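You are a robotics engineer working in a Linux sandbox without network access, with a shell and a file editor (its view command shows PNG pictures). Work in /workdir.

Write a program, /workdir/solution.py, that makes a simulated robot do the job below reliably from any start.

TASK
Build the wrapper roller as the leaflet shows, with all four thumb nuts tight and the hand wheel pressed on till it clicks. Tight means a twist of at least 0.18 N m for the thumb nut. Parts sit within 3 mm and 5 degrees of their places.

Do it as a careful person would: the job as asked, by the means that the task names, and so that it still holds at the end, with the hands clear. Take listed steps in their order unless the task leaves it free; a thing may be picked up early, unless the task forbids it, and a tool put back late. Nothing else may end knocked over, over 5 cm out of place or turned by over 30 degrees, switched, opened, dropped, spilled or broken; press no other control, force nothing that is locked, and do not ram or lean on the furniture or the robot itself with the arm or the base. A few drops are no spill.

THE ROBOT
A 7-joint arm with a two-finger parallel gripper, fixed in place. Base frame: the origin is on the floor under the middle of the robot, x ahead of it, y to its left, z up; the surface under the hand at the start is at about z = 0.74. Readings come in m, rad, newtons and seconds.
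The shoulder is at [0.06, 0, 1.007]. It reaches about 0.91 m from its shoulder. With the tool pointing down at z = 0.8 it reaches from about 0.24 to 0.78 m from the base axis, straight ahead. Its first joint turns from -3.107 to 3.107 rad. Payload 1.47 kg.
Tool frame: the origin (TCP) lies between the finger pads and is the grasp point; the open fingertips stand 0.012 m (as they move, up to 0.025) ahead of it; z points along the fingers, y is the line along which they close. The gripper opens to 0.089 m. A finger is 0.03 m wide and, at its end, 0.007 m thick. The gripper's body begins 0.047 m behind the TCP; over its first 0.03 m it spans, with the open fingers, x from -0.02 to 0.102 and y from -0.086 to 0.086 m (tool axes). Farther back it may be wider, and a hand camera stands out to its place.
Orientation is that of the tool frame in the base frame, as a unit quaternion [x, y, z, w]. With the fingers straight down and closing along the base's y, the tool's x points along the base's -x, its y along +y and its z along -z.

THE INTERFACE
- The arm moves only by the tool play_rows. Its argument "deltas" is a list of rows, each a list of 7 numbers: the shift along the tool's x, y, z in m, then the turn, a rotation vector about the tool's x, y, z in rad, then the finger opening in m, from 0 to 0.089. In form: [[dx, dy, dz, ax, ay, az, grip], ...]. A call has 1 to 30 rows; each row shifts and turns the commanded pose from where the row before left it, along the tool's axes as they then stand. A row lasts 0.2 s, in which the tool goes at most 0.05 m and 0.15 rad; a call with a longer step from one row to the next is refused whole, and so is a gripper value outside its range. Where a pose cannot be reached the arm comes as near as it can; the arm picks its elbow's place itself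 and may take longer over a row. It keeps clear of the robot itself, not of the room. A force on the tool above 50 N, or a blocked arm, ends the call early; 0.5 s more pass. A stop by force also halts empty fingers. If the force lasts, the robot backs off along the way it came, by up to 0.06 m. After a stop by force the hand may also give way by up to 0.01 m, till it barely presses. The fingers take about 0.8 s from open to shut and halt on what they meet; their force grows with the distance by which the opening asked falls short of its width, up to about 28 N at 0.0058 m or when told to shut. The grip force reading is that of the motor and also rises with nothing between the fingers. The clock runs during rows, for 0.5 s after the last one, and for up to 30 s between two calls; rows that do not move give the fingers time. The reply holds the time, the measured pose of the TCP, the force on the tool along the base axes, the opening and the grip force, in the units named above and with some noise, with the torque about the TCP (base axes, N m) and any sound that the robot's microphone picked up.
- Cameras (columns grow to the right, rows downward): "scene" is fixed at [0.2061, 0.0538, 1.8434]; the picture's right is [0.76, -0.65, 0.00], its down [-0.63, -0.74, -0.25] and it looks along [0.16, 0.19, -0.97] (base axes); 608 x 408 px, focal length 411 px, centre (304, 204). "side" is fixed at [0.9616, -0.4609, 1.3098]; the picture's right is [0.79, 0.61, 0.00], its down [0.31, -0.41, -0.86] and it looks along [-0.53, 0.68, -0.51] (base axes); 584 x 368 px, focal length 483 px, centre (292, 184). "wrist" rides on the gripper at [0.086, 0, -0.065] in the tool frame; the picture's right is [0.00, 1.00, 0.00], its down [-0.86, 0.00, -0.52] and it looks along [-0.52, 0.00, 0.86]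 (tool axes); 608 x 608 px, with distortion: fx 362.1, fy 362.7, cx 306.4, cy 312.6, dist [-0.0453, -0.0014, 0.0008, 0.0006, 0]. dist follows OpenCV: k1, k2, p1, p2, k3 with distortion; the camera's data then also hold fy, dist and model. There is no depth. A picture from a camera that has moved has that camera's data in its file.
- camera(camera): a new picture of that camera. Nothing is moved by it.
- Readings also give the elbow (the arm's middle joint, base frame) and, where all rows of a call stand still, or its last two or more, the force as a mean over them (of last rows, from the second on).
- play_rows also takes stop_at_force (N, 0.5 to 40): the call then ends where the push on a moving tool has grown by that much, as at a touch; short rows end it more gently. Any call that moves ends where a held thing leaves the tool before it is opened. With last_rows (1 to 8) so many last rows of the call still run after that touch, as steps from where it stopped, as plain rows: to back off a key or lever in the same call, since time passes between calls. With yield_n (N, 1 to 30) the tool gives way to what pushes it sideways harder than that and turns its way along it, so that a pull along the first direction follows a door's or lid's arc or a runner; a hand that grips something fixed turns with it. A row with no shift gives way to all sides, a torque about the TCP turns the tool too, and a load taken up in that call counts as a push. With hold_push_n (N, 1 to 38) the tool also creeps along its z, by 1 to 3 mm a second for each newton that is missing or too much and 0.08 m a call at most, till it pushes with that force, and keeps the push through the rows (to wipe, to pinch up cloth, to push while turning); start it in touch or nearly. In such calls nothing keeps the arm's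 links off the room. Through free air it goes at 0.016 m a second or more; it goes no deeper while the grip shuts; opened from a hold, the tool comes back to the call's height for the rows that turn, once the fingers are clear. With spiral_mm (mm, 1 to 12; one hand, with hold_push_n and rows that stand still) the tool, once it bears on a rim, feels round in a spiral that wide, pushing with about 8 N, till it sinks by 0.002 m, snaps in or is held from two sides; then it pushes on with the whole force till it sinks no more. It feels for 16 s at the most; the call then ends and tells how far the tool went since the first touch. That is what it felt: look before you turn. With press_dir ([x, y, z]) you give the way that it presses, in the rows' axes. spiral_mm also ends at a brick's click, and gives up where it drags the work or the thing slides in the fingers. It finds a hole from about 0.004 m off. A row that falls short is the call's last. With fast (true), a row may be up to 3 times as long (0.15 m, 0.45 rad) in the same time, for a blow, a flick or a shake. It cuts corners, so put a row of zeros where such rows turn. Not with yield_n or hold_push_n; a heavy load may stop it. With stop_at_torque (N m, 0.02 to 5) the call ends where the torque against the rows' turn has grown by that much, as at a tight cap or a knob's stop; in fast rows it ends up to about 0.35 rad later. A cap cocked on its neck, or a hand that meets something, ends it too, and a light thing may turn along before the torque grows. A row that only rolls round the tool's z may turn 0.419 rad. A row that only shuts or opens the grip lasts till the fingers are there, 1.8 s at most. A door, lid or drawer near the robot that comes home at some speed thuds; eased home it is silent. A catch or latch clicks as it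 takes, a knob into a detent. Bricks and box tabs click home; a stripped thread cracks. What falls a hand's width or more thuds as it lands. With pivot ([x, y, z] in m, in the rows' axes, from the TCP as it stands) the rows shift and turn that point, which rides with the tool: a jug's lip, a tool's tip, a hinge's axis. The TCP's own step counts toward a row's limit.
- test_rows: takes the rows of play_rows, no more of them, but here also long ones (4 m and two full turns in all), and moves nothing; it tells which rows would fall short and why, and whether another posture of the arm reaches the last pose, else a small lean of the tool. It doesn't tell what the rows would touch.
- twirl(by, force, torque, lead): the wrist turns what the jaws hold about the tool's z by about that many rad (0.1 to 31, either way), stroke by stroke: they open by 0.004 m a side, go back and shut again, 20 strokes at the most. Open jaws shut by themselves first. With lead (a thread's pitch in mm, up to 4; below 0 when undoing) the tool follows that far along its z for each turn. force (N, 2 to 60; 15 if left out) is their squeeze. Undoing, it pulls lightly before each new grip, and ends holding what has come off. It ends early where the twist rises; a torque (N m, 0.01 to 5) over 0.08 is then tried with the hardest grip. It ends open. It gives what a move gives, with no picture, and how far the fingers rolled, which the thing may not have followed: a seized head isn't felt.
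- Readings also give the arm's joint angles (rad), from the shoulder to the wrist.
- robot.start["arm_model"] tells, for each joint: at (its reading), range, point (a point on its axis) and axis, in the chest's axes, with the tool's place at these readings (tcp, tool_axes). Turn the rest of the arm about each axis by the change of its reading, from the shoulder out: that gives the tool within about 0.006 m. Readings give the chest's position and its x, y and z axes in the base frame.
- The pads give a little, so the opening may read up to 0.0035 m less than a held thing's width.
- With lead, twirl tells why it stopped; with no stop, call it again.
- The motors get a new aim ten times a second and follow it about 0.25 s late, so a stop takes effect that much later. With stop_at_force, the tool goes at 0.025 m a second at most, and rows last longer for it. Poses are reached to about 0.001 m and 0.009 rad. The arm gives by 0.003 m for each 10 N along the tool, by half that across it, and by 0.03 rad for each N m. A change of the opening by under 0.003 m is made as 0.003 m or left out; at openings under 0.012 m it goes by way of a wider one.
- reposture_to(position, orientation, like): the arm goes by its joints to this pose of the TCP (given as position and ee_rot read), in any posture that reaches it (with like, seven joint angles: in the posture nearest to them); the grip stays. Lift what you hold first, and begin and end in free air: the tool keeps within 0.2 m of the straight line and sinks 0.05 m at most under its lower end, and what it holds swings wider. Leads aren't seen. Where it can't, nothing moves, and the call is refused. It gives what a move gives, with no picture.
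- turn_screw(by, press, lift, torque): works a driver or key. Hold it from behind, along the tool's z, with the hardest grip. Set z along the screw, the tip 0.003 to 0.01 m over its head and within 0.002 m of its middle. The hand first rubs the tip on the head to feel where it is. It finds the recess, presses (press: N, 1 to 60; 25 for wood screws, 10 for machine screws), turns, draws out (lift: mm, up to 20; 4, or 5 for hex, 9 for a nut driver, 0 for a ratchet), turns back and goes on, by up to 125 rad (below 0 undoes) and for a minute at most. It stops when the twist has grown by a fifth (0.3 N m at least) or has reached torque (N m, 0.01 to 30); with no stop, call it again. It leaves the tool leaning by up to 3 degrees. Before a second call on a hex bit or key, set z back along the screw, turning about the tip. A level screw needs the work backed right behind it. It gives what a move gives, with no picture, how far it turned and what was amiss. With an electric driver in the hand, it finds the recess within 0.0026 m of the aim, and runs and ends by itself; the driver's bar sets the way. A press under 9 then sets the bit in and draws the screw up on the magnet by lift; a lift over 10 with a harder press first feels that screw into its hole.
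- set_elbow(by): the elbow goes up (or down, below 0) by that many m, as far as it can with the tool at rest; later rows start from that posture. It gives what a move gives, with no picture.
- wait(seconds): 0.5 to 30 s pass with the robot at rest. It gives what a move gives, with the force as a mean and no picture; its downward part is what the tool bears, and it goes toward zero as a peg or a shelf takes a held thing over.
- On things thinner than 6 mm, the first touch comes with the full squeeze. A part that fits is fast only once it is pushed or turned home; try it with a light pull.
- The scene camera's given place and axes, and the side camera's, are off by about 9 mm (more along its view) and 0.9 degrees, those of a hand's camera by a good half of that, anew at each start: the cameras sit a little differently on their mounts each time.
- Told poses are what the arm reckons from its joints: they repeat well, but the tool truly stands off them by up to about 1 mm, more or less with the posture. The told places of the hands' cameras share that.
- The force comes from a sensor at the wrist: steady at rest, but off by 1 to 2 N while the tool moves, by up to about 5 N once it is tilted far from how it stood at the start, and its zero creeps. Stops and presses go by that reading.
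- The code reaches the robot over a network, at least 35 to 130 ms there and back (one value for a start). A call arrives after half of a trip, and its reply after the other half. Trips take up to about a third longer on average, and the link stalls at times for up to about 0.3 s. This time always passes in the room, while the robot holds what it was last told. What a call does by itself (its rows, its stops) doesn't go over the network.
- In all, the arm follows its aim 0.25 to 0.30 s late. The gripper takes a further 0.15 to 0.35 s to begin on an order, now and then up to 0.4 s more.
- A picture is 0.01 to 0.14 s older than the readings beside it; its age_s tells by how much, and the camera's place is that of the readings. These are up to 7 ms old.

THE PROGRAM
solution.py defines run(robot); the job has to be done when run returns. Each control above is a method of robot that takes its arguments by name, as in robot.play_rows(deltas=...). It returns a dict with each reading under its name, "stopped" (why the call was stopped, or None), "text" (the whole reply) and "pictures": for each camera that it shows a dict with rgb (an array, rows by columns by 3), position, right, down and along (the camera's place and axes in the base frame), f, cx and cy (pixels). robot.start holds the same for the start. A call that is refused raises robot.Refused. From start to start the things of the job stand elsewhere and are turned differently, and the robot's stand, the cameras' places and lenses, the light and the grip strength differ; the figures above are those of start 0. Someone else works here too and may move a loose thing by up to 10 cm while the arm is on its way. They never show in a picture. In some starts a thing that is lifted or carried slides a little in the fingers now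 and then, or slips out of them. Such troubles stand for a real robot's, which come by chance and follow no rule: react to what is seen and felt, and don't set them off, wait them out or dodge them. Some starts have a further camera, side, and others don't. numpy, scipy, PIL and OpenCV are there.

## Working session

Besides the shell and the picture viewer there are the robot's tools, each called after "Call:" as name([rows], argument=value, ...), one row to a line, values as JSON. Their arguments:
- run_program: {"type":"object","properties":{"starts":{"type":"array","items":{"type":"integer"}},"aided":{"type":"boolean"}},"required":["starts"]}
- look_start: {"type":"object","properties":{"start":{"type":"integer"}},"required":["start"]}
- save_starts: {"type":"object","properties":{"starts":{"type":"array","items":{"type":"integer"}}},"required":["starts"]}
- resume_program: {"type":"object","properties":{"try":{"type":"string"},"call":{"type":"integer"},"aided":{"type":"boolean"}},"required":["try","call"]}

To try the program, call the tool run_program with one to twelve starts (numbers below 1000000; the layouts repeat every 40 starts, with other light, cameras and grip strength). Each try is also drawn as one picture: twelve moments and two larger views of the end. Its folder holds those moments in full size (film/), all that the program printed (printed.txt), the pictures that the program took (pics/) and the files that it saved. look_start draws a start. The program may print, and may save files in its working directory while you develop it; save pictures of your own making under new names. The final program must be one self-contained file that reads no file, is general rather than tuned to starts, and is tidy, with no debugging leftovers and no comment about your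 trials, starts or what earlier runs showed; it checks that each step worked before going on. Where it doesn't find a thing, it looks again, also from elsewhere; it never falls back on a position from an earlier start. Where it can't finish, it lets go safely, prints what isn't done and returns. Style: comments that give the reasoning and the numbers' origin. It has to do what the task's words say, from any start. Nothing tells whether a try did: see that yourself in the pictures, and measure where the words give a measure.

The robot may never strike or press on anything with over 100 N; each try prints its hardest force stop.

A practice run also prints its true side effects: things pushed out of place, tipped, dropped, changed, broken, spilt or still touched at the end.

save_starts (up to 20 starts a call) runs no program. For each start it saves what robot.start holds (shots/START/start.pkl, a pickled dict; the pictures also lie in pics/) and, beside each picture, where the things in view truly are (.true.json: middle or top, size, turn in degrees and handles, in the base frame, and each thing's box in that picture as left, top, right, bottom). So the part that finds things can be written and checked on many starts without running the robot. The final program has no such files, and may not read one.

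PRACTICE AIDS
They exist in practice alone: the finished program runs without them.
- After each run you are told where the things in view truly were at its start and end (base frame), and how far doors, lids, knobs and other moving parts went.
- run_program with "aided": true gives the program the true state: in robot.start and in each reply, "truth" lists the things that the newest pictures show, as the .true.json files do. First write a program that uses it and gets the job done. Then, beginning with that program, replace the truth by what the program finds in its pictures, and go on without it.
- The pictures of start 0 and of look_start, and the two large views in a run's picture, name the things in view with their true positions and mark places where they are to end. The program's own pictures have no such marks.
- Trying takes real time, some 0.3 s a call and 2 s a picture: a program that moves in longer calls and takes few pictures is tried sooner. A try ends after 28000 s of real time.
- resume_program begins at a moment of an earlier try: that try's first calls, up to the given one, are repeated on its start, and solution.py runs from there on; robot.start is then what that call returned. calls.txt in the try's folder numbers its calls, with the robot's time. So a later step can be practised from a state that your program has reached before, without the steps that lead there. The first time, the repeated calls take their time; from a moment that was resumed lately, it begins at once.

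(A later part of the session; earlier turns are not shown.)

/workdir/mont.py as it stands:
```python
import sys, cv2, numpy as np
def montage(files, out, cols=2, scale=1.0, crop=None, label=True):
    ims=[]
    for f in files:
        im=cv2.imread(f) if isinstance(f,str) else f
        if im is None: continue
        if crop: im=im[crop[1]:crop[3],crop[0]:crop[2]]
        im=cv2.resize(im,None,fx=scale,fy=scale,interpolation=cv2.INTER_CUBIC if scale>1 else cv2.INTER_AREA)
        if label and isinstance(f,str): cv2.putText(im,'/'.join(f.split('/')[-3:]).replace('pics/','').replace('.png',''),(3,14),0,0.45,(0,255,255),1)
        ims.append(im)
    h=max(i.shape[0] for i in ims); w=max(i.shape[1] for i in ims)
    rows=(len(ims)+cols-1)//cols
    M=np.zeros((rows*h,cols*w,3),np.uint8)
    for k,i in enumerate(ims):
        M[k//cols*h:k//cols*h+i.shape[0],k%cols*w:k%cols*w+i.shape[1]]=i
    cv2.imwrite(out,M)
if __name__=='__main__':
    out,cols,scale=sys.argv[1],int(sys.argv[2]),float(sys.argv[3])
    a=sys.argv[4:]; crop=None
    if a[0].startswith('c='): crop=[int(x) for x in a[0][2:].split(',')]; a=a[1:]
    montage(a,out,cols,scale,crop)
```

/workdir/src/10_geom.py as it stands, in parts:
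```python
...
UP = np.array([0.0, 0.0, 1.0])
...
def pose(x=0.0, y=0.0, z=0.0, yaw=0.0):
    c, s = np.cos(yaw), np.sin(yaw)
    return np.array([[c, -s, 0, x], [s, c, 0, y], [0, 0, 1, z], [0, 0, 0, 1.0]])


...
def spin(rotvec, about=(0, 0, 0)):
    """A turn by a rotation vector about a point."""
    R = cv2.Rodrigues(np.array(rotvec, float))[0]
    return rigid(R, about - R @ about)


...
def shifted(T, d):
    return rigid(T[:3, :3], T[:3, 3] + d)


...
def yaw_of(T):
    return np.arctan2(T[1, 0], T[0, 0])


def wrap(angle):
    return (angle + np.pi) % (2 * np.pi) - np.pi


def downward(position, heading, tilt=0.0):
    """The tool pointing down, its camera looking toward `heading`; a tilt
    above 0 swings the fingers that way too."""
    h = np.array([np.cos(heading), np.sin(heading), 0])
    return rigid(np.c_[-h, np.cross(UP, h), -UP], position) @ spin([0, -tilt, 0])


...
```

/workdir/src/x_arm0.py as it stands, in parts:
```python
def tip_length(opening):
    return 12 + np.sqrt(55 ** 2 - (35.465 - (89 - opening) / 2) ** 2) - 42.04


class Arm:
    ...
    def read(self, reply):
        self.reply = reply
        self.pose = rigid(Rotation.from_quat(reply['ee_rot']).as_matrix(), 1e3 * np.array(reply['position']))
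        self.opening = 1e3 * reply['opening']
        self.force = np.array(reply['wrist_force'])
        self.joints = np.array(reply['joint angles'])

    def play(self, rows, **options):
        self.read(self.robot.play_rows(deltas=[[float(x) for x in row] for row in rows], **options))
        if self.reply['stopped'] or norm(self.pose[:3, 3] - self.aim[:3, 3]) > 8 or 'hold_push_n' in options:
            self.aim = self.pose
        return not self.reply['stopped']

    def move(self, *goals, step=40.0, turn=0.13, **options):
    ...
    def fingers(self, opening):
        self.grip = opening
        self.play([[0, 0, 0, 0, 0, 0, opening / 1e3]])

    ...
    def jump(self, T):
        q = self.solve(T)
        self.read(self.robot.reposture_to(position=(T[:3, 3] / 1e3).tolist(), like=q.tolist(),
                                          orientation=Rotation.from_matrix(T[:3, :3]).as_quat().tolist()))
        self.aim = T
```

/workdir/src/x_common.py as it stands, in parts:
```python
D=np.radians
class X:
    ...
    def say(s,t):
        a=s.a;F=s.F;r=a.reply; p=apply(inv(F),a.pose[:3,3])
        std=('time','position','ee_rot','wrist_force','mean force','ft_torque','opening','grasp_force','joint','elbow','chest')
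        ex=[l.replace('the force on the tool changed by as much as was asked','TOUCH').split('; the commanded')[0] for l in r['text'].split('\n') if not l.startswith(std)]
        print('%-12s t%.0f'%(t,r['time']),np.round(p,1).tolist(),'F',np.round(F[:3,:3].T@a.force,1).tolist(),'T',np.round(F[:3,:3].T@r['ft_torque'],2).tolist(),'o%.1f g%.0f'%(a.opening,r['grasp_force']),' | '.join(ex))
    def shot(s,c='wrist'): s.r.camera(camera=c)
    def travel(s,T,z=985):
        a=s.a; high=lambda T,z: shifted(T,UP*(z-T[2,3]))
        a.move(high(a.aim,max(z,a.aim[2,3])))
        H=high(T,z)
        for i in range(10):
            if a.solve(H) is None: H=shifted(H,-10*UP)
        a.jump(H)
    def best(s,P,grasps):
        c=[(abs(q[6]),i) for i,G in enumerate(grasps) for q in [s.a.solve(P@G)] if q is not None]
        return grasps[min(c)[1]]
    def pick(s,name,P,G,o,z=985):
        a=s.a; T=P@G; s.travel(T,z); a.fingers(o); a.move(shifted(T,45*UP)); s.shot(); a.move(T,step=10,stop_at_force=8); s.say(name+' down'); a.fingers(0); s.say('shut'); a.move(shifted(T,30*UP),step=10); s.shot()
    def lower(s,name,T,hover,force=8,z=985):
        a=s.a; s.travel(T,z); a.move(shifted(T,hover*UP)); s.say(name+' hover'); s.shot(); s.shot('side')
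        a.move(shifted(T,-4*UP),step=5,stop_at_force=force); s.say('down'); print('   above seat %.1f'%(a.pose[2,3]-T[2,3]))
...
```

Call:
resume_program(try="007_start0", call=165)

```text
start 0: the program ran to its end; ended at 346 s after 74 calls; force stops 0; side effects: none; picture: runs/008_start0/film.png
truly, at the start (base frame, m): red roller frame middle [0.515, 0.214, 0.809], turned -45.0 degrees; brass bearing middle [0.09, 0.395, 0.749], turned 128.0 degrees; brass bearing middle [0.333, 0.293, 0.749], turned -104.0 degrees; white bearing middle [0.393, 0.192, 0.755], turned -147.0 degrees; white bearing middle [0.153, 0.535, 0.755], turned 20.0 degrees; black bearing middle [0.267, 0.259, 0.754], turned -114.0 degrees; black bearing middle [0.33, 0.209, 0.754], turned -1.0 degrees; drive roller middle [0.349, 0.414, 0.761], turned -59.0 degrees; upper roller middle [0.394, 0.454, 0.761], turned -59.0 degrees; steel yoke middle [0.201, 0.438, 0.75], turned -113.0 degrees; steel yoke middle [0.482, 0.104, 0.75], turned 50.0 degrees; feed table middle [0.761, 0.016, 0.777], turned -168.0 degrees; teal gear guard middle [0.409, 0.072, 0.79], turned -151.0 degrees; thumb nut middle [0.586, 0.034, 0.749], turned 35.0 degrees; thumb nut middle [0.374, 0.139, 0.749], turned -157.0 degrees; thumb nut middle [0.7, 0.169, 0.749], turned 179.0 degrees
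truly, at the end (base frame, m): red roller frame middle [0.513, 0.211, 0.809], turned -45.0 degrees; brass bearing middle [0.574, 0.138, 0.789], turned 134.0 degrees; brass bearing middle [0.454, 0.259, 0.789], turned -46.0 degrees; white bearing middle [0.454, 0.259, 0.813], turned -46.0 degrees; white bearing middle [0.574, 0.138, 0.813], turned -46.0 degrees; black bearing middle [0.454, 0.259, 0.843], turned -46.0 degrees; black bearing middle [0.574, 0.138, 0.843], turned -46.0 degrees; drive roller middle [0.519, 0.194, 0.797], turned -119.0 degrees; upper roller middle [0.511, 0.202, 0.828], turned -27.0 degrees; steel yoke middle [0.573, 0.138, 0.868], turned 135.0 degrees; steel yoke middle [0.454, 0.259, 0.868], turned -45.0 degrees; feed table middle [0.761, 0.016, 0.777], turned -168.0 degrees; teal gear guard middle [0.434, 0.279, 0.804], turned -45.0 degrees; thumb nut middle [0.572, -0.05, 0.749], turned 32.0 degrees; thumb nut middle [0.374, 0.139, 0.749], turned -157.0 degrees; thumb nut middle [0.7, 0.169, 0.749], turned 179.0 degrees
guard down   t267 [14.9, -164.9, 100.8] F [0.1, -0.1, 0.2] T [0.02, 0.01, -0.01] o62.4 g0 
shut         t269 [14.9, -164.9, 100.9] F [0.1, -0.3, 0.2] T [0.04, 0.01, -0.01] o46.0 g28 
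guard hover  t276 [-112.1, 0.5, 143.0] F [0.4, -0.0, -0.3] T [0.01, 0.06, 0.0] o46.0 g28 
down         t278 [-111.3, 0.9, 114.8] F [0.5, -0.2, 1.1] T [-0.06, 0.0, -0.01] o46.0 g27 stopped in row 7: TOUCH
   above seat 2.6
open         t280 [-111.6, 0.5, 114.8] F [-0.0, -0.1, 0.1] T [0.03, -0.01, -0.01] o54.3 g0 
yoke down    t290 [45.0, -88.8, 35.8] F [-0.1, 0.5, 2.7] T [0.21, 0.05, 0.01] o34.5 g0 
shut         t292 [45.3, -88.7, 35.7] F [-0.3, 0.3, 3.9] T [0.28, 0.06, 0.06] o22.0 g27 
yoke hover   t300 [-85.0, 0.0, 181.7] F [0.1, -0.0, -0.8] T [0.0, 0.01, 0.0] o22.0 g28 
down         t302 [-84.3, 0.6, 153.8] F [0.3, 1.0, 0.6] T [0.02, -0.01, 0.01] o22.0 g28 stopped in row 7: TOUCH
   above seat 2.4
open         t304 [-84.1, 0.3, 153.9] F [1.6, 2.0, -0.7] T [0.13, -0.02, 0.04] o27.6 g0 
yoke down    t315 [-390.1, -51.9, 34.3] F [0.0, 0.0, 0.0] T [-0.01, 0.0, 0.0] o34.5 g0 
shut         t316 [-390.1, -51.9, 34.4] F [0.1, -0.2, 0.2] T [0.0, 0.04, 0.01] o22.0 g28 
yoke hover   t322 [84.8, -0.3, 182.0] F [0.1, -0.1, -0.8] T [0.02, 0.02, -0.01] o22.0 g28 
down         t325 [85.1, 0.9, 152.4] F [0.1, -0.2, 0.5] T [-0.0, -0.01, -0.01] o22.0 g28 stopped in row 7: TOUCH
   above seat 1.0
open         t326 [84.9, 0.2, 152.5] F [-0.1, -0.4, 0.1] T [0.04, 0.01, 0.0] o27.2 g0 
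nut down     t336 [167.6, -64.9, 38.8] F [-0.0, -0.1, 0.2] T [0.01, -0.01, -0.01] o40.4 g0 
shut         t337 [167.6, -64.8, 39.1] F [0.1, -0.1, 0.6] T [0.03, 0.01, -0.01] o26.0 g27 
nut hover    t343 [84.8, -28.0, 187.6] F [0.3, -0.1, -0.1] T [0.01, 0.03, -0.01] o0.0 g21 
down         t345 [85.2, -27.4, 161.9] F [0.1, -0.1, 0.5] T [0.05, 0.01, -0.01] o0.0 g21 stopped in row 6: TOUCH
   above seat -0.9
```

```bash
cd /workdir && tail -14 runs/008_start0/calls.txt; P=runs/008_start0/pics; ls $P/*wrist.png | xargs -n1 basename | tr '\n' ' '; python3 mont.py v/a.png 4 0.8 $(ls $P/*wrist.png | tail -16 | sed -n '1,4p;5,8p;13,16p')
```

```text
226 333.6 s play_rows
227 333.7 s camera
228 336.1 s play_rows
229 337.4 s play_rows
230 338.9 s play_rows
231 339.0 s camera
232 340.7 s play_rows
233 341.9 s reposture_to
234 343.1 s play_rows
235 343.2 s camera
236 343.3 s camera
237 345.4 s play_rows
238 345.5 s camera
239 345.7 s camera
201_wrist.png 206_wrist.png 210_wrist.png 216_wrist.png 222_wrist.png 226_wrist.png 231_wrist.png 237_wrist.png 242_wrist.png 247_wrist.png 251_wrist.png 257_wrist.png 263_wrist.png 267_wrist.png 271_wrist.png 274_wrist.png 
```

View /workdir/v/a.png

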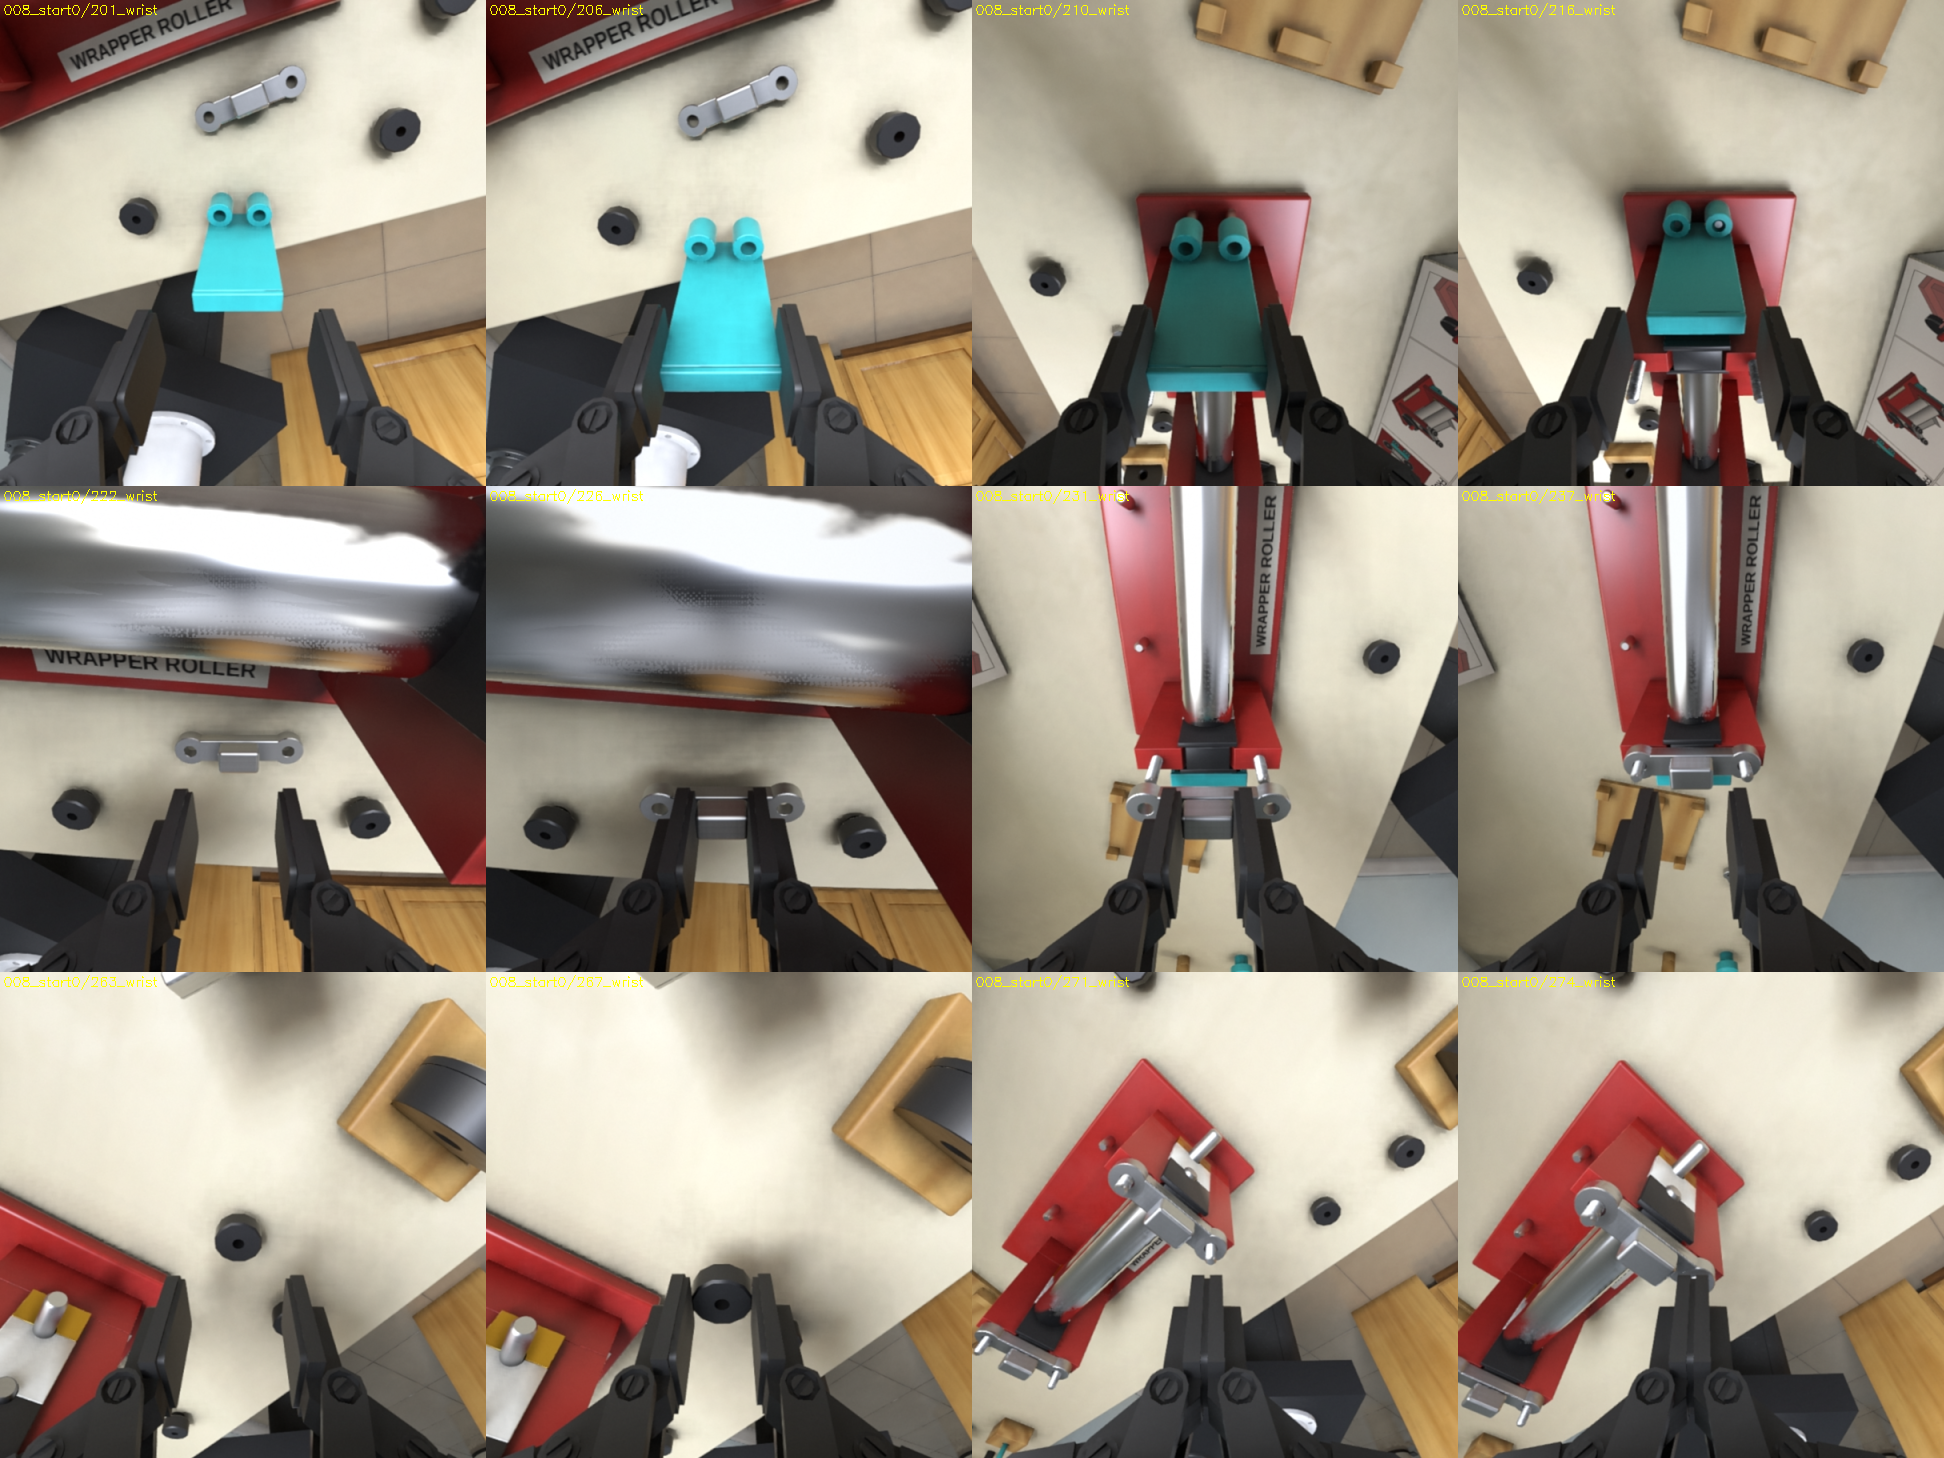

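```bash
cd /workdir && sed -n '55,62p' runs/008_start0/calls.txt; grep -n -E '^22[0-7]' runs/008_start0/calls.txt; cat > src/x_mech.py <<'E'
def run(robot):
    F=pose(513.6,198.9,740,D(-44.97)); x=X(robot,F); a=x.a
    P=pose(586,34,740,D(35)); gs=[downward([0,0,7+tip_length(26)],D(15+30*k)) for k in range(12)]
    x.pick('nut',P,x.best(P,gs),40); x.say('lifted'); Q=F@pose(85,-28,125); 
    T=Q@downward([0,0,7+tip_length(26)],D(-90))
    a.move(shifted(a.aim,UP*(985-a.aim[2,3]))); x.say('up'); a.jump(shifted(T,UP*(985-T[2,3]))); x.say('jumped')
    a.move(shifted(T,25*UP)); x.say('hover'); x.shot()
    a.move(shifted(T,-4*UP),step=5,stop_at_force=4); x.say('down'); print('   above seat %.1f'%(a.pose[2,3]-T[2,3]))
    x.shot(); x.shot('side')
    a.fingers(34); x.say('open'); x.shot(); a.move(shifted(a.aim,30*UP)); x.shot(); x.shot('side')
E
cat src/10_geom.py src/x_arm0.py src/x_common.py src/x_mech.py > solution.py
```

```text
55 93.8 s camera
56 94.0 s camera
57 98.9 s play_rows
58 105.0 s play_rows
59 106.2 s play_rows
60 106.3 s camera
61 107.3 s play_rows
62 110.2 s play_rows
220:220 326.3 s play_rows
221:221 327.6 s play_rows
222:222 327.7 s camera
223:223 328.9 s play_rows
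224:224 330.7 s reposture_to
225:225 331.9 s play_rows
226:226 333.6 s play_rows
227:227 333.7 s camera
```

Call:
resume_program(try="008_start0", call=221)

```text
start 0: the program ran to its end; ended at 349 s after 21 calls; force stops 0; side effects: none; picture: runs/009_start0/film.png
truly, at the start (base frame, m): red roller frame middle [0.515, 0.214, 0.809], turned -45.0 degrees; brass bearing middle [0.09, 0.395, 0.749], turned 128.0 degrees; brass bearing middle [0.333, 0.293, 0.749], turned -104.0 degrees; white bearing middle [0.393, 0.192, 0.755], turned -147.0 degrees; white bearing middle [0.153, 0.535, 0.755], turned 20.0 degrees; black bearing middle [0.267, 0.259, 0.754], turned -114.0 degrees; black bearing middle [0.33, 0.209, 0.754], turned -1.0 degrees; drive roller middle [0.349, 0.414, 0.761], turned -59.0 degrees; upper roller middle [0.394, 0.454, 0.761], turned -59.0 degrees; steel yoke middle [0.201, 0.438, 0.75], turned -113.0 degrees; steel yoke middle [0.482, 0.104, 0.75], turned 50.0 degrees; feed table middle [0.761, 0.016, 0.777], turned -168.0 degrees; teal gear guard middle [0.409, 0.072, 0.79], turned -151.0 degrees; thumb nut middle [0.586, 0.034, 0.749], turned 35.0 degrees; thumb nut middle [0.374, 0.139, 0.749], turned -157.0 degrees; thumb nut middle [0.7, 0.169, 0.749], turned 179.0 degrees
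truly, at the end (base frame, m): red roller frame middle [0.513, 0.211, 0.809], turned -45.0 degrees; brass bearing middle [0.574, 0.138, 0.789], turned 134.0 degrees; brass bearing middle [0.454, 0.259, 0.789], turned -46.0 degrees; white bearing middle [0.454, 0.259, 0.813], turned -46.0 degrees; white bearing middle [0.574, 0.138, 0.813], turned -46.0 degrees; black bearing middle [0.454, 0.259, 0.843], turned -46.0 degrees; black bearing middle [0.573, 0.138, 0.843], turned -46.0 degrees; drive roller middle [0.519, 0.194, 0.797], turned -119.0 degrees; upper roller middle [0.511, 0.202, 0.828], turned -26.0 degrees; steel yoke middle [0.572, 0.138, 0.868], turned 135.0 degrees; steel yoke middle [0.454, 0.259, 0.868], turned -45.0 degrees; feed table middle [0.761, 0.016, 0.777], turned -168.0 degrees; teal gear guard middle [0.434, 0.279, 0.804], turned -45.0 degrees; thumb nut middle [0.553, 0.118, 0.881], turned 91.0 degrees; thumb nut middle [0.374, 0.139, 0.749], turned -157.0 degrees; thumb nut middle [0.7, 0.169, 0.749], turned 179.0 degrees
nut down     t336 [167.6, -65.0, 32.1] F [-0.1, -0.3, 0.1] T [0.04, -0.02, -0.02] o40.4 g0 
shut         t337 [167.5, -64.9, 32.3] F [-0.0, -0.1, 0.4] T [0.04, -0.0, -0.01] o26.0 g28 
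lifted       t339 [167.5, -65.1, 62.7] F [0.1, -0.2, -0.1] T [0.02, 0.01, 0.0] o26.0 g28 
up           t340 [167.2, -65.5, 244.7] F [0.2, -0.2, -0.7] T [0.02, 0.02, -0.02] o26.0 g28 
jumped       t342 [85.1, -27.9, 245.7] F [0.3, -0.1, -0.3] T [0.03, 0.03, -0.01] o26.0 g28 
hover        t344 [84.6, -28.5, 182.1] F [0.2, -0.1, -0.1] T [0.01, 0.02, -0.01] o26.0 g29 
down         t345 [85.4, -27.6, 169.4] F [0.1, -0.3, -0.1] T [0.02, 0.02, -0.01] o26.0 g28 stopped in row 5: TOUCH
   above seat 12.6
open         t347 [85.1, -27.4, 169.3] F [0.3, -0.1, -0.1] T [0.02, 0.02, -0.01] o34.5 g0
```

```bash
cd /workdir && tail -2 runs/009_start0/calls.txt; cat > src/x_mech.py <<'E'
def run(robot):
    F=pose(513.6,198.9,740,D(-44.97)); x=X(robot,F); a=x.a
    T=F@pose(85,-28,132)@downward([0,0,13.5+tip_length(26)],D(-90))
    a.move(T,step=10,stop_at_force=4); x.say('down'); x.shot()
    a.read(robot.twirl(by=6.28,torque=.25,lead=1.0)); a.aim=a.pose; x.say('twirl'); a.grip=a.opening; x.shot(); x.shot('side')
    a.move(shifted(a.aim,30*UP)); x.shot(); x.shot('side')
E
cat src/10_geom.py src/x_arm0.py src/x_common.py src/x_mech.py > solution.py
```

```text
241 348.4 s camera
242 348.6 s camera
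```

Call:
resume_program(try="009_start0", call=242)

```text
start 0: the program ran to its end; ended at 372 s after 8 calls; force stops 0; side effects: none; picture: runs/010_start0/film.png
truly, at the start (base frame, m): red roller frame middle [0.515, 0.214, 0.809], turned -45.0 degrees; brass bearing middle [0.09, 0.395, 0.749], turned 128.0 degrees; brass bearing middle [0.333, 0.293, 0.749], turned -104.0 degrees; white bearing middle [0.393, 0.192, 0.755], turned -147.0 degrees; white bearing middle [0.153, 0.535, 0.755], turned 20.0 degrees; black bearing middle [0.267, 0.259, 0.754], turned -114.0 degrees; black bearing middle [0.33, 0.209, 0.754], turned -1.0 degrees; drive roller middle [0.349, 0.414, 0.761], turned -59.0 degrees; upper roller middle [0.394, 0.454, 0.761], turned -59.0 degrees; steel yoke middle [0.201, 0.438, 0.75], turned -113.0 degrees; steel yoke middle [0.482, 0.104, 0.75], turned 50.0 degrees; feed table middle [0.761, 0.016, 0.777], turned -168.0 degrees; teal gear guard middle [0.409, 0.072, 0.79], turned -151.0 degrees; thumb nut middle [0.586, 0.034, 0.749], turned 35.0 degrees; thumb nut middle [0.374, 0.139, 0.749], turned -157.0 degrees; thumb nut middle [0.7, 0.169, 0.749], turned 179.0 degrees
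truly, at the end (base frame, m): red roller frame middle [0.513, 0.211, 0.809], turned -45.0 degrees; brass bearing middle [0.574, 0.138, 0.789], turned 134.0 degrees; brass bearing middle [0.454, 0.259, 0.789], turned -46.0 degrees; white bearing middle [0.454, 0.259, 0.813], turned -46.0 degrees; white bearing middle [0.574, 0.138, 0.813], turned -46.0 degrees; black bearing middle [0.454, 0.259, 0.843], turned -46.0 degrees; black bearing middle [0.574, 0.138, 0.843], turned -46.0 degrees; drive roller middle [0.519, 0.194, 0.797], turned -119.0 degrees; upper roller middle [0.511, 0.202, 0.828], turned -26.0 degrees; steel yoke middle [0.573, 0.138, 0.868], turned 135.0 degrees; steel yoke middle [0.454, 0.259, 0.868], turned -45.0 degrees; feed table middle [0.761, 0.016, 0.777], turned -168.0 degrees; teal gear guard middle [0.434, 0.279, 0.804], turned -45.0 degrees; thumb nut middle [0.553, 0.118, 0.88], turned 90.0 degrees; thumb nut middle [0.374, 0.139, 0.749], turned -157.0 degrees; thumb nut middle [0.7, 0.169, 0.749], turned 179.0 degrees
down         t351 [85.5, -28.0, 171.0] F [0.1, -0.2, 0.1] T [0.03, -0.0, -0.01] o34.5 g0 
twirl        t371 [85.3, -28.3, 170.8] F [0.1, -0.2, -0.1] T [0.02, 0.01, -0.01] o39.3 g0 fingers rolled: 6.283 | strokes: 3
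```

```bash
cd /workdir && cat > src/x_mech.py <<'E'
def run(robot):
    F=pose(513.6,198.9,740,D(-44.97)); x=X(robot,F); a=x.a
    T=F@pose(85,-28,131)@downward([0,0,13.5+tip_length(26)],D(-90))
    a.move(T,step=10,stop_at_force=4); x.say('down'); x.shot()
    for i in range(3):
        a.read(robot.twirl(by=18.85,torque=.25,lead=1.0)); a.aim=a.pose; x.say('twirl'); a.grip=a.opening; x.shot(); x.shot('side')
        if a.reply['stopped'] or a.reply['fingers rolled']<18: break
    print(a.reply['text'])
    a.move(shifted(a.aim,30*UP)); x.shot(); x.shot('side')
E
cat src/10_geom.py src/x_arm0.py src/x_common.py src/x_mech.py > solution.py
```

```text
(no output)
```

Call:
resume_program(try="010_start0", call=250)

```text
start 0: the program ran to its end; ended at 512 s after 11 calls; force stops 0; side effects: none; picture: runs/011_start0/film.png
truly, at the start (base frame, m): red roller frame middle [0.515, 0.214, 0.809], turned -45.0 degrees; brass bearing middle [0.09, 0.395, 0.749], turned 128.0 degrees; brass bearing middle [0.333, 0.293, 0.749], turned -104.0 degrees; white bearing middle [0.393, 0.192, 0.755], turned -147.0 degrees; white bearing middle [0.153, 0.535, 0.755], turned 20.0 degrees; black bearing middle [0.267, 0.259, 0.754], turned -114.0 degrees; black bearing middle [0.33, 0.209, 0.754], turned -1.0 degrees; drive roller middle [0.349, 0.414, 0.761], turned -59.0 degrees; upper roller middle [0.394, 0.454, 0.761], turned -59.0 degrees; steel yoke middle [0.201, 0.438, 0.75], turned -113.0 degrees; steel yoke middle [0.482, 0.104, 0.75], turned 50.0 degrees; feed table middle [0.761, 0.016, 0.777], turned -168.0 degrees; teal gear guard middle [0.409, 0.072, 0.79], turned -151.0 degrees; thumb nut middle [0.586, 0.034, 0.749],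 turned 35.0 degrees; thumb nut middle [0.374, 0.139, 0.749], turned -157.0 degrees; thumb nut middle [0.7, 0.169, 0.749], turned 179.0 degrees
truly, at the end (base frame, m): red roller frame middle [0.513, 0.211, 0.809], turned -45.0 degrees; brass bearing middle [0.574, 0.138, 0.789], turned 134.0 degrees; brass bearing middle [0.454, 0.259, 0.789], turned -46.0 degrees; white bearing middle [0.454, 0.259, 0.813], turned -46.0 degrees; white bearing middle [0.574, 0.138, 0.813], turned -46.0 degrees; black bearing middle [0.454, 0.259, 0.843], turned -46.0 degrees; black bearing middle [0.573, 0.138, 0.843], turned -46.0 degrees; drive roller middle [0.519, 0.194, 0.797], turned -119.0 degrees; upper roller middle [0.511, 0.202, 0.828], turned -27.0 degrees; steel yoke middle [0.573, 0.138, 0.868], turned 135.0 degrees; steel yoke middle [0.454, 0.259, 0.868], turned -45.0 degrees; feed table middle [0.761, 0.016, 0.777], turned -168.0 degrees; teal gear guard middle [0.434, 0.279, 0.804], turned -45.0 degrees; thumb nut middle [0.553, 0.118, 0.875], turned 12.0 degrees; thumb nut middle [0.374, 0.139, 0.749], turned -157.0 degrees; thumb nut middle [0.7, 0.169, 0.749], turned 179.0 degrees
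down         t378 [85.6, -28.4, 168.1] F [-0.1, -0.2, -0.1] T [0.02, -0.01, -0.02] o39.3 g0 
twirl        t442 [85.3, -28.9, 165.8] F [0.2, -0.1, 0.0] T [0.01, 0.04, -0.02] o39.3 g0 fingers rolled: 18.85 | strokes: 7
twirl        t511 [85.5, -28.5, 165.1] F [-0.2, -0.1, -0.3] T [0.01, -0.03, -0.02] o39.3 g0 fingers rolled: 13.648 | strokes: 7 | stopped: the twist at the wrist rose to the torque asked for
time: 510.7
position: [0.554, 0.1183, 0.9051]
ee_rot: [0.972, 0.233, 0.01, -0.008]
wrist_force: [-0.2, 0.1, -0.3]
mean force: [-0.23, 0.04, -0.21]
ft_torque: [-0.01, -0.03, -0.02]
opening: 0.0393
grasp_force: 0.1
joint angles: [0.113, 0.178, 0.12, 2.012, -0.007, 0.932, -0.234]
elbow: [0.162, 0.0181, 1.2859]
chest position: [0.0002, 0.0, 1.007]
chest axes: [[1.0, 0.0, 0.0], [0.0, 1.0, 0.0], [0.0, 0.0, 1.0]]
fingers rolled: 13.648
strokes: 7
stopped: the twist at the wrist rose to the torque asked for
```

```bash
cd /workdir && tail -2 runs/011_start0/calls.txt; cat > src/x_mech.py <<'E'
def run(robot):
    F=pose(513.4,198.7,740,D(-45.2)); x=X(robot,F); a=x.a
    P=pose(761,16,740,D(-168)); gs=[downward([0,0,49+tip_length(52)],h) for h in (0,np.pi)]
    G=x.best(P,gs); T=P@G
    x.travel(shifted(T,[-20,0,0]),940); a.fingers(68); a.move(shifted(T,45*UP)); x.shot(); a.move(T,step=10,stop_at_force=8); x.say('table down'); a.fingers(0); x.say('shut'); a.move(shifted(T,30*UP),step=10); x.say('lifted'); x.shot()
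    a.move(shifted(T,[-30,0,150]))
    Q=F@pose(0,52.6,12); T=Q@x.best(Q,gs)
    x.lower('table',T,35,z=985); x.shot(); x.shot('side')
    if a.pose[2,3]-T[2,3]>3:
        a.play([[0,0,0,0,0,0,0]]*3,hold_push_n=10,spiral_mm=3); x.say('spiral')
    a.fingers(55); x.say('open'); x.shot(); a.move(shifted(a.aim,70*UP),step=10,stop_at_force=6); x.say('up'); x.shot()
    P=pose(642.8,-63.7,772,D(-39.8)); G=downward([9,0,tip_length(56)-8],np.pi); T=P@G
    x.travel(T); a.fingers(72); a.move(shifted(T,45*UP)); x.shot(); a.move(shifted(T,20*UP)); x.shot()
E
cat src/10_geom.py src/x_arm0.py src/x_common.py src/x_mech.py > solution.py
```

```text
260 511.9 s camera
261 512.0 s camera
```

Call:
resume_program(try="011_start0", call=261)

```text
start 0: the program ran to its end; ended at 550 s after 30 calls; force stops 0; side effects: none; picture: runs/012_start0/film.png
truly, at the start (base frame, m): red roller frame middle [0.515, 0.214, 0.809], turned -45.0 degrees; brass bearing middle [0.09, 0.395, 0.749], turned 128.0 degrees; brass bearing middle [0.333, 0.293, 0.749], turned -104.0 degrees; white bearing middle [0.393, 0.192, 0.755], turned -147.0 degrees; white bearing middle [0.153, 0.535, 0.755], turned 20.0 degrees; black bearing middle [0.267, 0.259, 0.754], turned -114.0 degrees; black bearing middle [0.33, 0.209, 0.754], turned -1.0 degrees; drive roller middle [0.349, 0.414, 0.761], turned -59.0 degrees; upper roller middle [0.394, 0.454, 0.761], turned -59.0 degrees; steel yoke middle [0.201, 0.438, 0.75], turned -113.0 degrees; steel yoke middle [0.482, 0.104, 0.75], turned 50.0 degrees; feed table middle [0.761, 0.016, 0.777], turned -168.0 degrees; teal gear guard middle [0.409, 0.072, 0.79], turned -151.0 degrees; thumb nut middle [0.586, 0.034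, 0.749], turned 35.0 degrees; thumb nut middle [0.374, 0.139, 0.749], turned -157.0 degrees; thumb nut middle [0.7, 0.169, 0.749], turned 179.0 degrees
truly, at the end (base frame, m): red roller frame middle [0.513, 0.211, 0.809], turned -45.0 degrees; brass bearing middle [0.574, 0.138, 0.789], turned 134.0 degrees; white bearing middle [0.573, 0.137, 0.813], turned -45.0 degrees; black bearing middle [0.454, 0.259, 0.843], turned -45.0 degrees; black bearing middle [0.573, 0.137, 0.843], turned -45.0 degrees; drive roller middle [0.519, 0.194, 0.797], turned 14.0 degrees; upper roller middle [0.51, 0.201, 0.828], turned -135.0 degrees; steel yoke middle [0.573, 0.138, 0.868], turned 135.0 degrees; steel yoke middle [0.454, 0.259, 0.868], turned -45.0 degrees; feed table middle [0.551, 0.235, 0.791], turned 135.0 degrees; teal gear guard middle [0.434, 0.279, 0.804], turned -45.0 degrees; thumb nut middle [0.553, 0.118, 0.875], turned 12.0 degrees; thumb nut middle [0.374, 0.139, 0.749], turned -157.0 degrees; thumb nut middle [0.7, 0.169, 0.749], turned 179.0 degrees; thumb nut middle [0.513, 0.011, 0.749], turned 176.0 degrees; black hand wheel middle [0.648, -0.078, 0.773], turned -131.0 degrees
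table down   t521 [304.2, 46.7, 71.0] F [0.0, -0.1, -0.2] T [0.03, -0.01, -0.01] o68.4 g0 
shut         t522 [304.2, 46.9, 71.2] F [-0.1, -0.1, -0.2] T [0.01, -0.02, -0.01] o52.0 g28 
lifted       t524 [304.2, 47.2, 102.0] F [0.0, 0.0, -1.7] T [0.02, -0.02, -0.02] o52.0 g28 
table hover  t530 [0.5, 53.2, 119.1] F [0.1, 0.4, -1.3] T [-0.04, -0.01, -0.01] o52.0 g28 
down         t532 [0.2, 53.5, 102.1] F [0.3, 1.3, -1.0] T [-0.03, -0.1, -0.05] o52.0 g28 stopped in row 6: TOUCH
   above seat 18.8
spiral       t536 [0.2, 54.1, 86.2] F [0.0, 0.0, 0.5] T [0.04, -0.02, -0.02] o52.0 g28 the tool went since the first touch: [0.0003, 0.0004, -0.0156] | stopped in row 3: it sank and bears again, or is held from two sides
open         t537 [-0.1, 55.4, 86.5] F [0.3, 2.8, -0.2] T [0.01, -0.03, 0.01] o54.9 g0 
up           t541 [-0.3, 54.4, 155.8] F [0.0, -0.1, -0.1] T [0.02, 0.01, 0.0] o55.3 g0
```

```bash
cd /workdir && tail -7 runs/012_start0/calls.txt; cat > src/x_mech.py <<'E'
def run(robot):
    F=pose(513.2,198.6,740,D(-45.1)); x=X(robot,F); a=x.a
    P=pose(638.2,-69.5,772.5,D(-41)); G=downward([9,0,tip_length(56)-8],np.pi); T=P@G
    a.move(shifted(T,45*UP)); x.shot(); a.move(T,step=10,stop_at_force=8); x.say('down'); x.shot(); a.fingers(0); x.say('shut'); a.move(shifted(T,40*UP),step=10); x.say('lifted'); x.shot()
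    W=lambda xx: F@pose(xx,0,57)@G
    x.travel(W(145),900); a.move(W(145)); x.say('hover'); x.shot(); x.shot('side')
    a.move(W(133),step=5); x.say('near'); x.shot(); x.shot('side')
    a.move(W(110),step=3,stop_at_force=6); x.say('touch'); x.shot(); x.shot('side')
    for f in (10,14,18):
        a.move(W(108),step=2,stop_at_force=f); x.say('push %d'%f); x.shot()
E
cat src/10_geom.py src/x_arm0.py src/x_common.py src/x_mech.py > solution.py
```

```text
285 542.2 s play_rows
286 544.6 s reposture_to
287 546.7 s play_rows
288 548.3 s play_rows
289 548.4 s camera
290 549.4 s play_rows
291 549.5 s camera
```

Call:
resume_program(try="012_start0", call=289)

```text
start 0: the program ran to its end; ended at 567 s after 24 calls; force stops 0; side effects: roller wheel is still touched; roller nut0 is still touched; picture: runs/013_start0/film.png
truly, at the start (base frame, m): red roller frame middle [0.515, 0.214, 0.809], turned -45.0 degrees; brass bearing middle [0.09, 0.395, 0.749], turned 128.0 degrees; brass bearing middle [0.333, 0.293, 0.749], turned -104.0 degrees; white bearing middle [0.393, 0.192, 0.755], turned -147.0 degrees; white bearing middle [0.153, 0.535, 0.755], turned 20.0 degrees; black bearing middle [0.267, 0.259, 0.754], turned -114.0 degrees; black bearing middle [0.33, 0.209, 0.754], turned -1.0 degrees; drive roller middle [0.349, 0.414, 0.761], turned -59.0 degrees; upper roller middle [0.394, 0.454, 0.761], turned -59.0 degrees; steel yoke middle [0.201, 0.438, 0.75], turned -113.0 degrees; steel yoke middle [0.482, 0.104, 0.75], turned 50.0 degrees; feed table middle [0.761, 0.016, 0.777], turned -168.0 degrees; teal gear guard middle [0.409, 0.072, 0.79], turned -151.0 degrees; thumb nut middle [0.586, 0.034, 0.749], turned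 35.0 degrees; thumb nut middle [0.374, 0.139, 0.749], turned -157.0 degrees; thumb nut middle [0.7, 0.169, 0.749], turned 179.0 degrees
truly, at the end (base frame, m): red roller frame middle [0.513, 0.211, 0.809], turned -45.0 degrees; white bearing middle [0.573, 0.137, 0.813], turned -45.0 degrees; black bearing middle [0.454, 0.259, 0.843], turned -45.0 degrees; black bearing middle [0.573, 0.137, 0.843], turned -45.0 degrees; drive roller middle [0.518, 0.194, 0.797], turned 42.0 degrees; upper roller middle [0.51, 0.201, 0.828], turned -135.0 degrees; steel yoke middle [0.454, 0.259, 0.868], turned -45.0 degrees; feed table middle [0.551, 0.235, 0.791], turned 135.0 degrees; teal gear guard middle [0.434, 0.279, 0.804], turned -45.0 degrees; thumb nut middle [0.374, 0.139, 0.749], turned -157.0 degrees; thumb nut middle [0.7, 0.169, 0.749], turned 179.0 degrees; thumb nut middle [0.513, 0.011, 0.749], turned 176.0 degrees; black hand wheel middle [0.601, 0.109, 0.797], turned -136.0 degrees; wheel block middle [0.637, -0.071, 0.75], turned -42.0 degrees; leaflet middle [0.815, 0.324, 0.873], turned -38.0 degrees; roller rest middle [0.369, 0.435, 0.749], turned -59.0 degrees
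down         t552 [286.8, -100.3, 46.4] F [-0.1, -0.0, -0.1] T [0.01, -0.02, -0.01] o72.0 g0 
shut         t554 [286.8, -100.3, 46.8] F [0.1, -0.2, 0.0] T [0.04, -0.01, -0.02] o55.6 g28 
lifted       t555 [286.8, -100.1, 86.5] F [-0.2, -0.1, -0.8] T [0.02, -0.05, -0.02] o55.6 g28 
hover        t559 [154.4, 0.3, 71.4] F [-0.2, 0.2, -0.7] T [-0.03, -0.04, -0.02] o55.3 g26 
near         t561 [141.4, 0.2, 70.6] F [-0.2, 0.1, -0.6] T [0.01, -0.05, -0.01] o55.3 g27 
touch        t564 [121.8, -0.3, 71.4] F [0.8, -0.2, -0.3] T [0.01, -0.04, -0.05] o55.3 g27 heard: snap | stopped in row 8: TOUCH
push 10      t565 [121.8, -0.2, 71.4] F [7.8, 1.1, -0.6] T [-0.05, 0.08, 0.11] o55.3 g27 
push 14      t566 [121.8, -0.2, 71.4] F [7.9, 1.0, -0.6] T [-0.06, 0.11, 0.14] o55.3 g27 
push 18      t567 [121.8, -0.4, 71.4] F [8.4, 1.9, -1.0] T [-0.16, 0.09, 0.08] o55.3 g27
```

```bash
cd /workdir && cat > src/x_mech.py <<'E'
def run(robot):
    F=pose(513.6,198.9,740,D(-44.97)); x=X(robot,F); a=x.a
    for tq in (.25,.3,.4,.5,.7,1.0):
        T=F@pose(85,-28.5,126)@downward([0,0,13.5+tip_length(26)],D(-90))
        a.move(T,step=10,stop_at_force=4); x.say('down')
        a.read(robot.twirl(by=2.0,torque=tq,lead=1.0)); a.aim=a.pose; x.say('twirl %.2f'%tq); a.grip=a.opening; x.shot()
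    a.move(shifted(a.aim,30*UP)); x.shot(); x.shot('side')
E
cat src/10_geom.py src/x_arm0.py src/x_common.py src/x_mech.py > solution.py
```

```text
(no output)
```

Call:
resume_program(try="011_start0", call=261)

```text
start 0: the program ran to its end; ended at 602 s after 21 calls; force stops 0; side effects: none; picture: runs/014_start0/film.png
truly, at the start (base frame, m): red roller frame middle [0.515, 0.214, 0.809], turned -45.0 degrees; brass bearing middle [0.09, 0.395, 0.749], turned 128.0 degrees; brass bearing middle [0.333, 0.293, 0.749], turned -104.0 degrees; white bearing middle [0.393, 0.192, 0.755], turned -147.0 degrees; white bearing middle [0.153, 0.535, 0.755], turned 20.0 degrees; black bearing middle [0.267, 0.259, 0.754], turned -114.0 degrees; black bearing middle [0.33, 0.209, 0.754], turned -1.0 degrees; drive roller middle [0.349, 0.414, 0.761], turned -59.0 degrees; upper roller middle [0.394, 0.454, 0.761], turned -59.0 degrees; steel yoke middle [0.201, 0.438, 0.75], turned -113.0 degrees; steel yoke middle [0.482, 0.104, 0.75], turned 50.0 degrees; feed table middle [0.761, 0.016, 0.777], turned -168.0 degrees; teal gear guard middle [0.409, 0.072, 0.79], turned -151.0 degrees; thumb nut middle [0.586, 0.034, 0.749], turned 35.0 degrees; thumb nut middle [0.374, 0.139, 0.749], turned -157.0 degrees; thumb nut middle [0.7, 0.169, 0.749], turned 179.0 degrees
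truly, at the end (base frame, m): red roller frame middle [0.513, 0.211, 0.809], turned -46.0 degrees; brass bearing middle [0.574, 0.138, 0.789], turned 134.0 degrees; white bearing middle [0.574, 0.138, 0.813], turned -46.0 degrees; black bearing middle [0.454, 0.259, 0.843], turned -46.0 degrees; black bearing middle [0.573, 0.138, 0.843], turned -46.0 degrees; drive roller middle [0.519, 0.194, 0.797], turned -119.0 degrees; upper roller middle [0.511, 0.202, 0.828], turned -27.0 degrees; steel yoke middle [0.572, 0.138, 0.868], turned 135.0 degrees; steel yoke middle [0.454, 0.259, 0.868], turned -45.0 degrees; feed table middle [0.761, 0.016, 0.777], turned -168.0 degrees; teal gear guard middle [0.434, 0.279, 0.804], turned -45.0 degrees; thumb nut middle [0.553, 0.118, 0.875], turned 0.0 degrees; thumb nut middle [0.374, 0.139, 0.749], turned -157.0 degrees; thumb nut middle [0.7, 0.169, 0.749], turned 179.0 degrees; thumb nut middle [0.513, 0.011, 0.749], turned 176.0 degrees; black hand wheel middle [0.648, -0.078, 0.773], turned -131.0 degrees
down         t514 [84.8, -27.9, 164.6] F [-0.0, -0.1, -0.2] T [0.02, -0.02, -0.01] o39.3 g0 
twirl 0.25   t527 [85.3, -27.8, 164.4] F [0.0, 0.0, -0.1] T [0.01, -0.01, -0.01] o40.4 g0 fingers rolled: 0.209 | strokes: 2 | stopped: the twist at the wrist rose to the torque asked for
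down         t528 [84.2, -29.1, 164.1] F [-0.0, -0.1, -0.1] T [0.02, -0.01, -0.01] o40.4 g0 
twirl 0.30   t542 [85.1, -28.5, 164.2] F [0.1, -0.1, -0.2] T [0.02, 0.02, -0.03] o40.4 g0 fingers rolled: 0.017 | strokes: 2 | stopped: the twist at the wrist rose to the torque asked for
down         t543 [85.1, -28.5, 164.3] F [0.1, -0.2, -0.1] T [0.03, -0.0, -0.02] o40.4 g0 
twirl 0.40   t561 [85.3, -28.8, 164.2] F [-0.0, -0.1, -0.1] T [0.02, -0.01, -0.02] o40.4 g0 fingers rolled: 2.007 | strokes: 3
down         t566 [84.6, -28.7, 163.8] F [0.1, 0.1, -0.2] T [-0.01, -0.01, -0.01] o40.4 g0 
twirl 0.50   t575 [85.8, -29.0, 163.8] F [0.0, 0.0, 0.0] T [0.01, -0.01, -0.01] o39.6 g0 fingers rolled: 2.007 | strokes: 2
down         t579 [85.0, -29.2, 163.7] F [-0.0, -0.1, 0.0] T [0.02, -0.02, -0.02] o39.6 g0 
twirl 0.70   t588 [84.8, -28.5, 163.6] F [-0.1, -0.1, -0.1] T [0.04, -0.04, -0.02] o39.6 g0 fingers rolled: 2.007 | strokes: 2
down         t592 [85.1, -28.9, 163.4] F [-0.1, -0.1, 0.0] T [0.03, -0.03, -0.02] o39.6 g0 
twirl 1.00   t600 [85.3, -28.8, 163.5] F [0.1, 0.1, -0.2] T [-0.0, -0.01, -0.01] o39.6 g0 fingers rolled: 2.007 | strokes: 2
```

```bash
cd /workdir && cat > src/x_mech.py <<'E'
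def run(robot):
    F=pose(513.6,198.9,740,D(-44.97)); x=X(robot,F); a=x.a
    for hd in (-90,):
        T=F@pose(85,-28.5,126)@downward([0,0,7+tip_length(26)],D(hd+12))
        a.move(shifted(T,20*UP)); a.move(T,step=10,stop_at_force=4); x.say('down'); a.fingers(0); x.say('shut')
        for sg,n in ((1,14),(-1,26),(1,26)):
          for i in range(n):
            a.move(a.aim@spin([0,0,.02*sg])); print(sg,i,'%.1f'%np.degrees(wrap(yaw_of(a.pose)-yaw_of(T))),'%.2f'%a.reply['ft_torque'][2],'%.1f'%a.opening,end=' | ' if i%4<3 else '\n')
        a.fingers(36)
    a.move(shifted(a.aim,30*UP)); x.shot(); x.shot('side')
E
cat src/10_geom.py src/x_arm0.py src/x_common.py src/x_mech.py > solution.py
```

```text
(no output)
```

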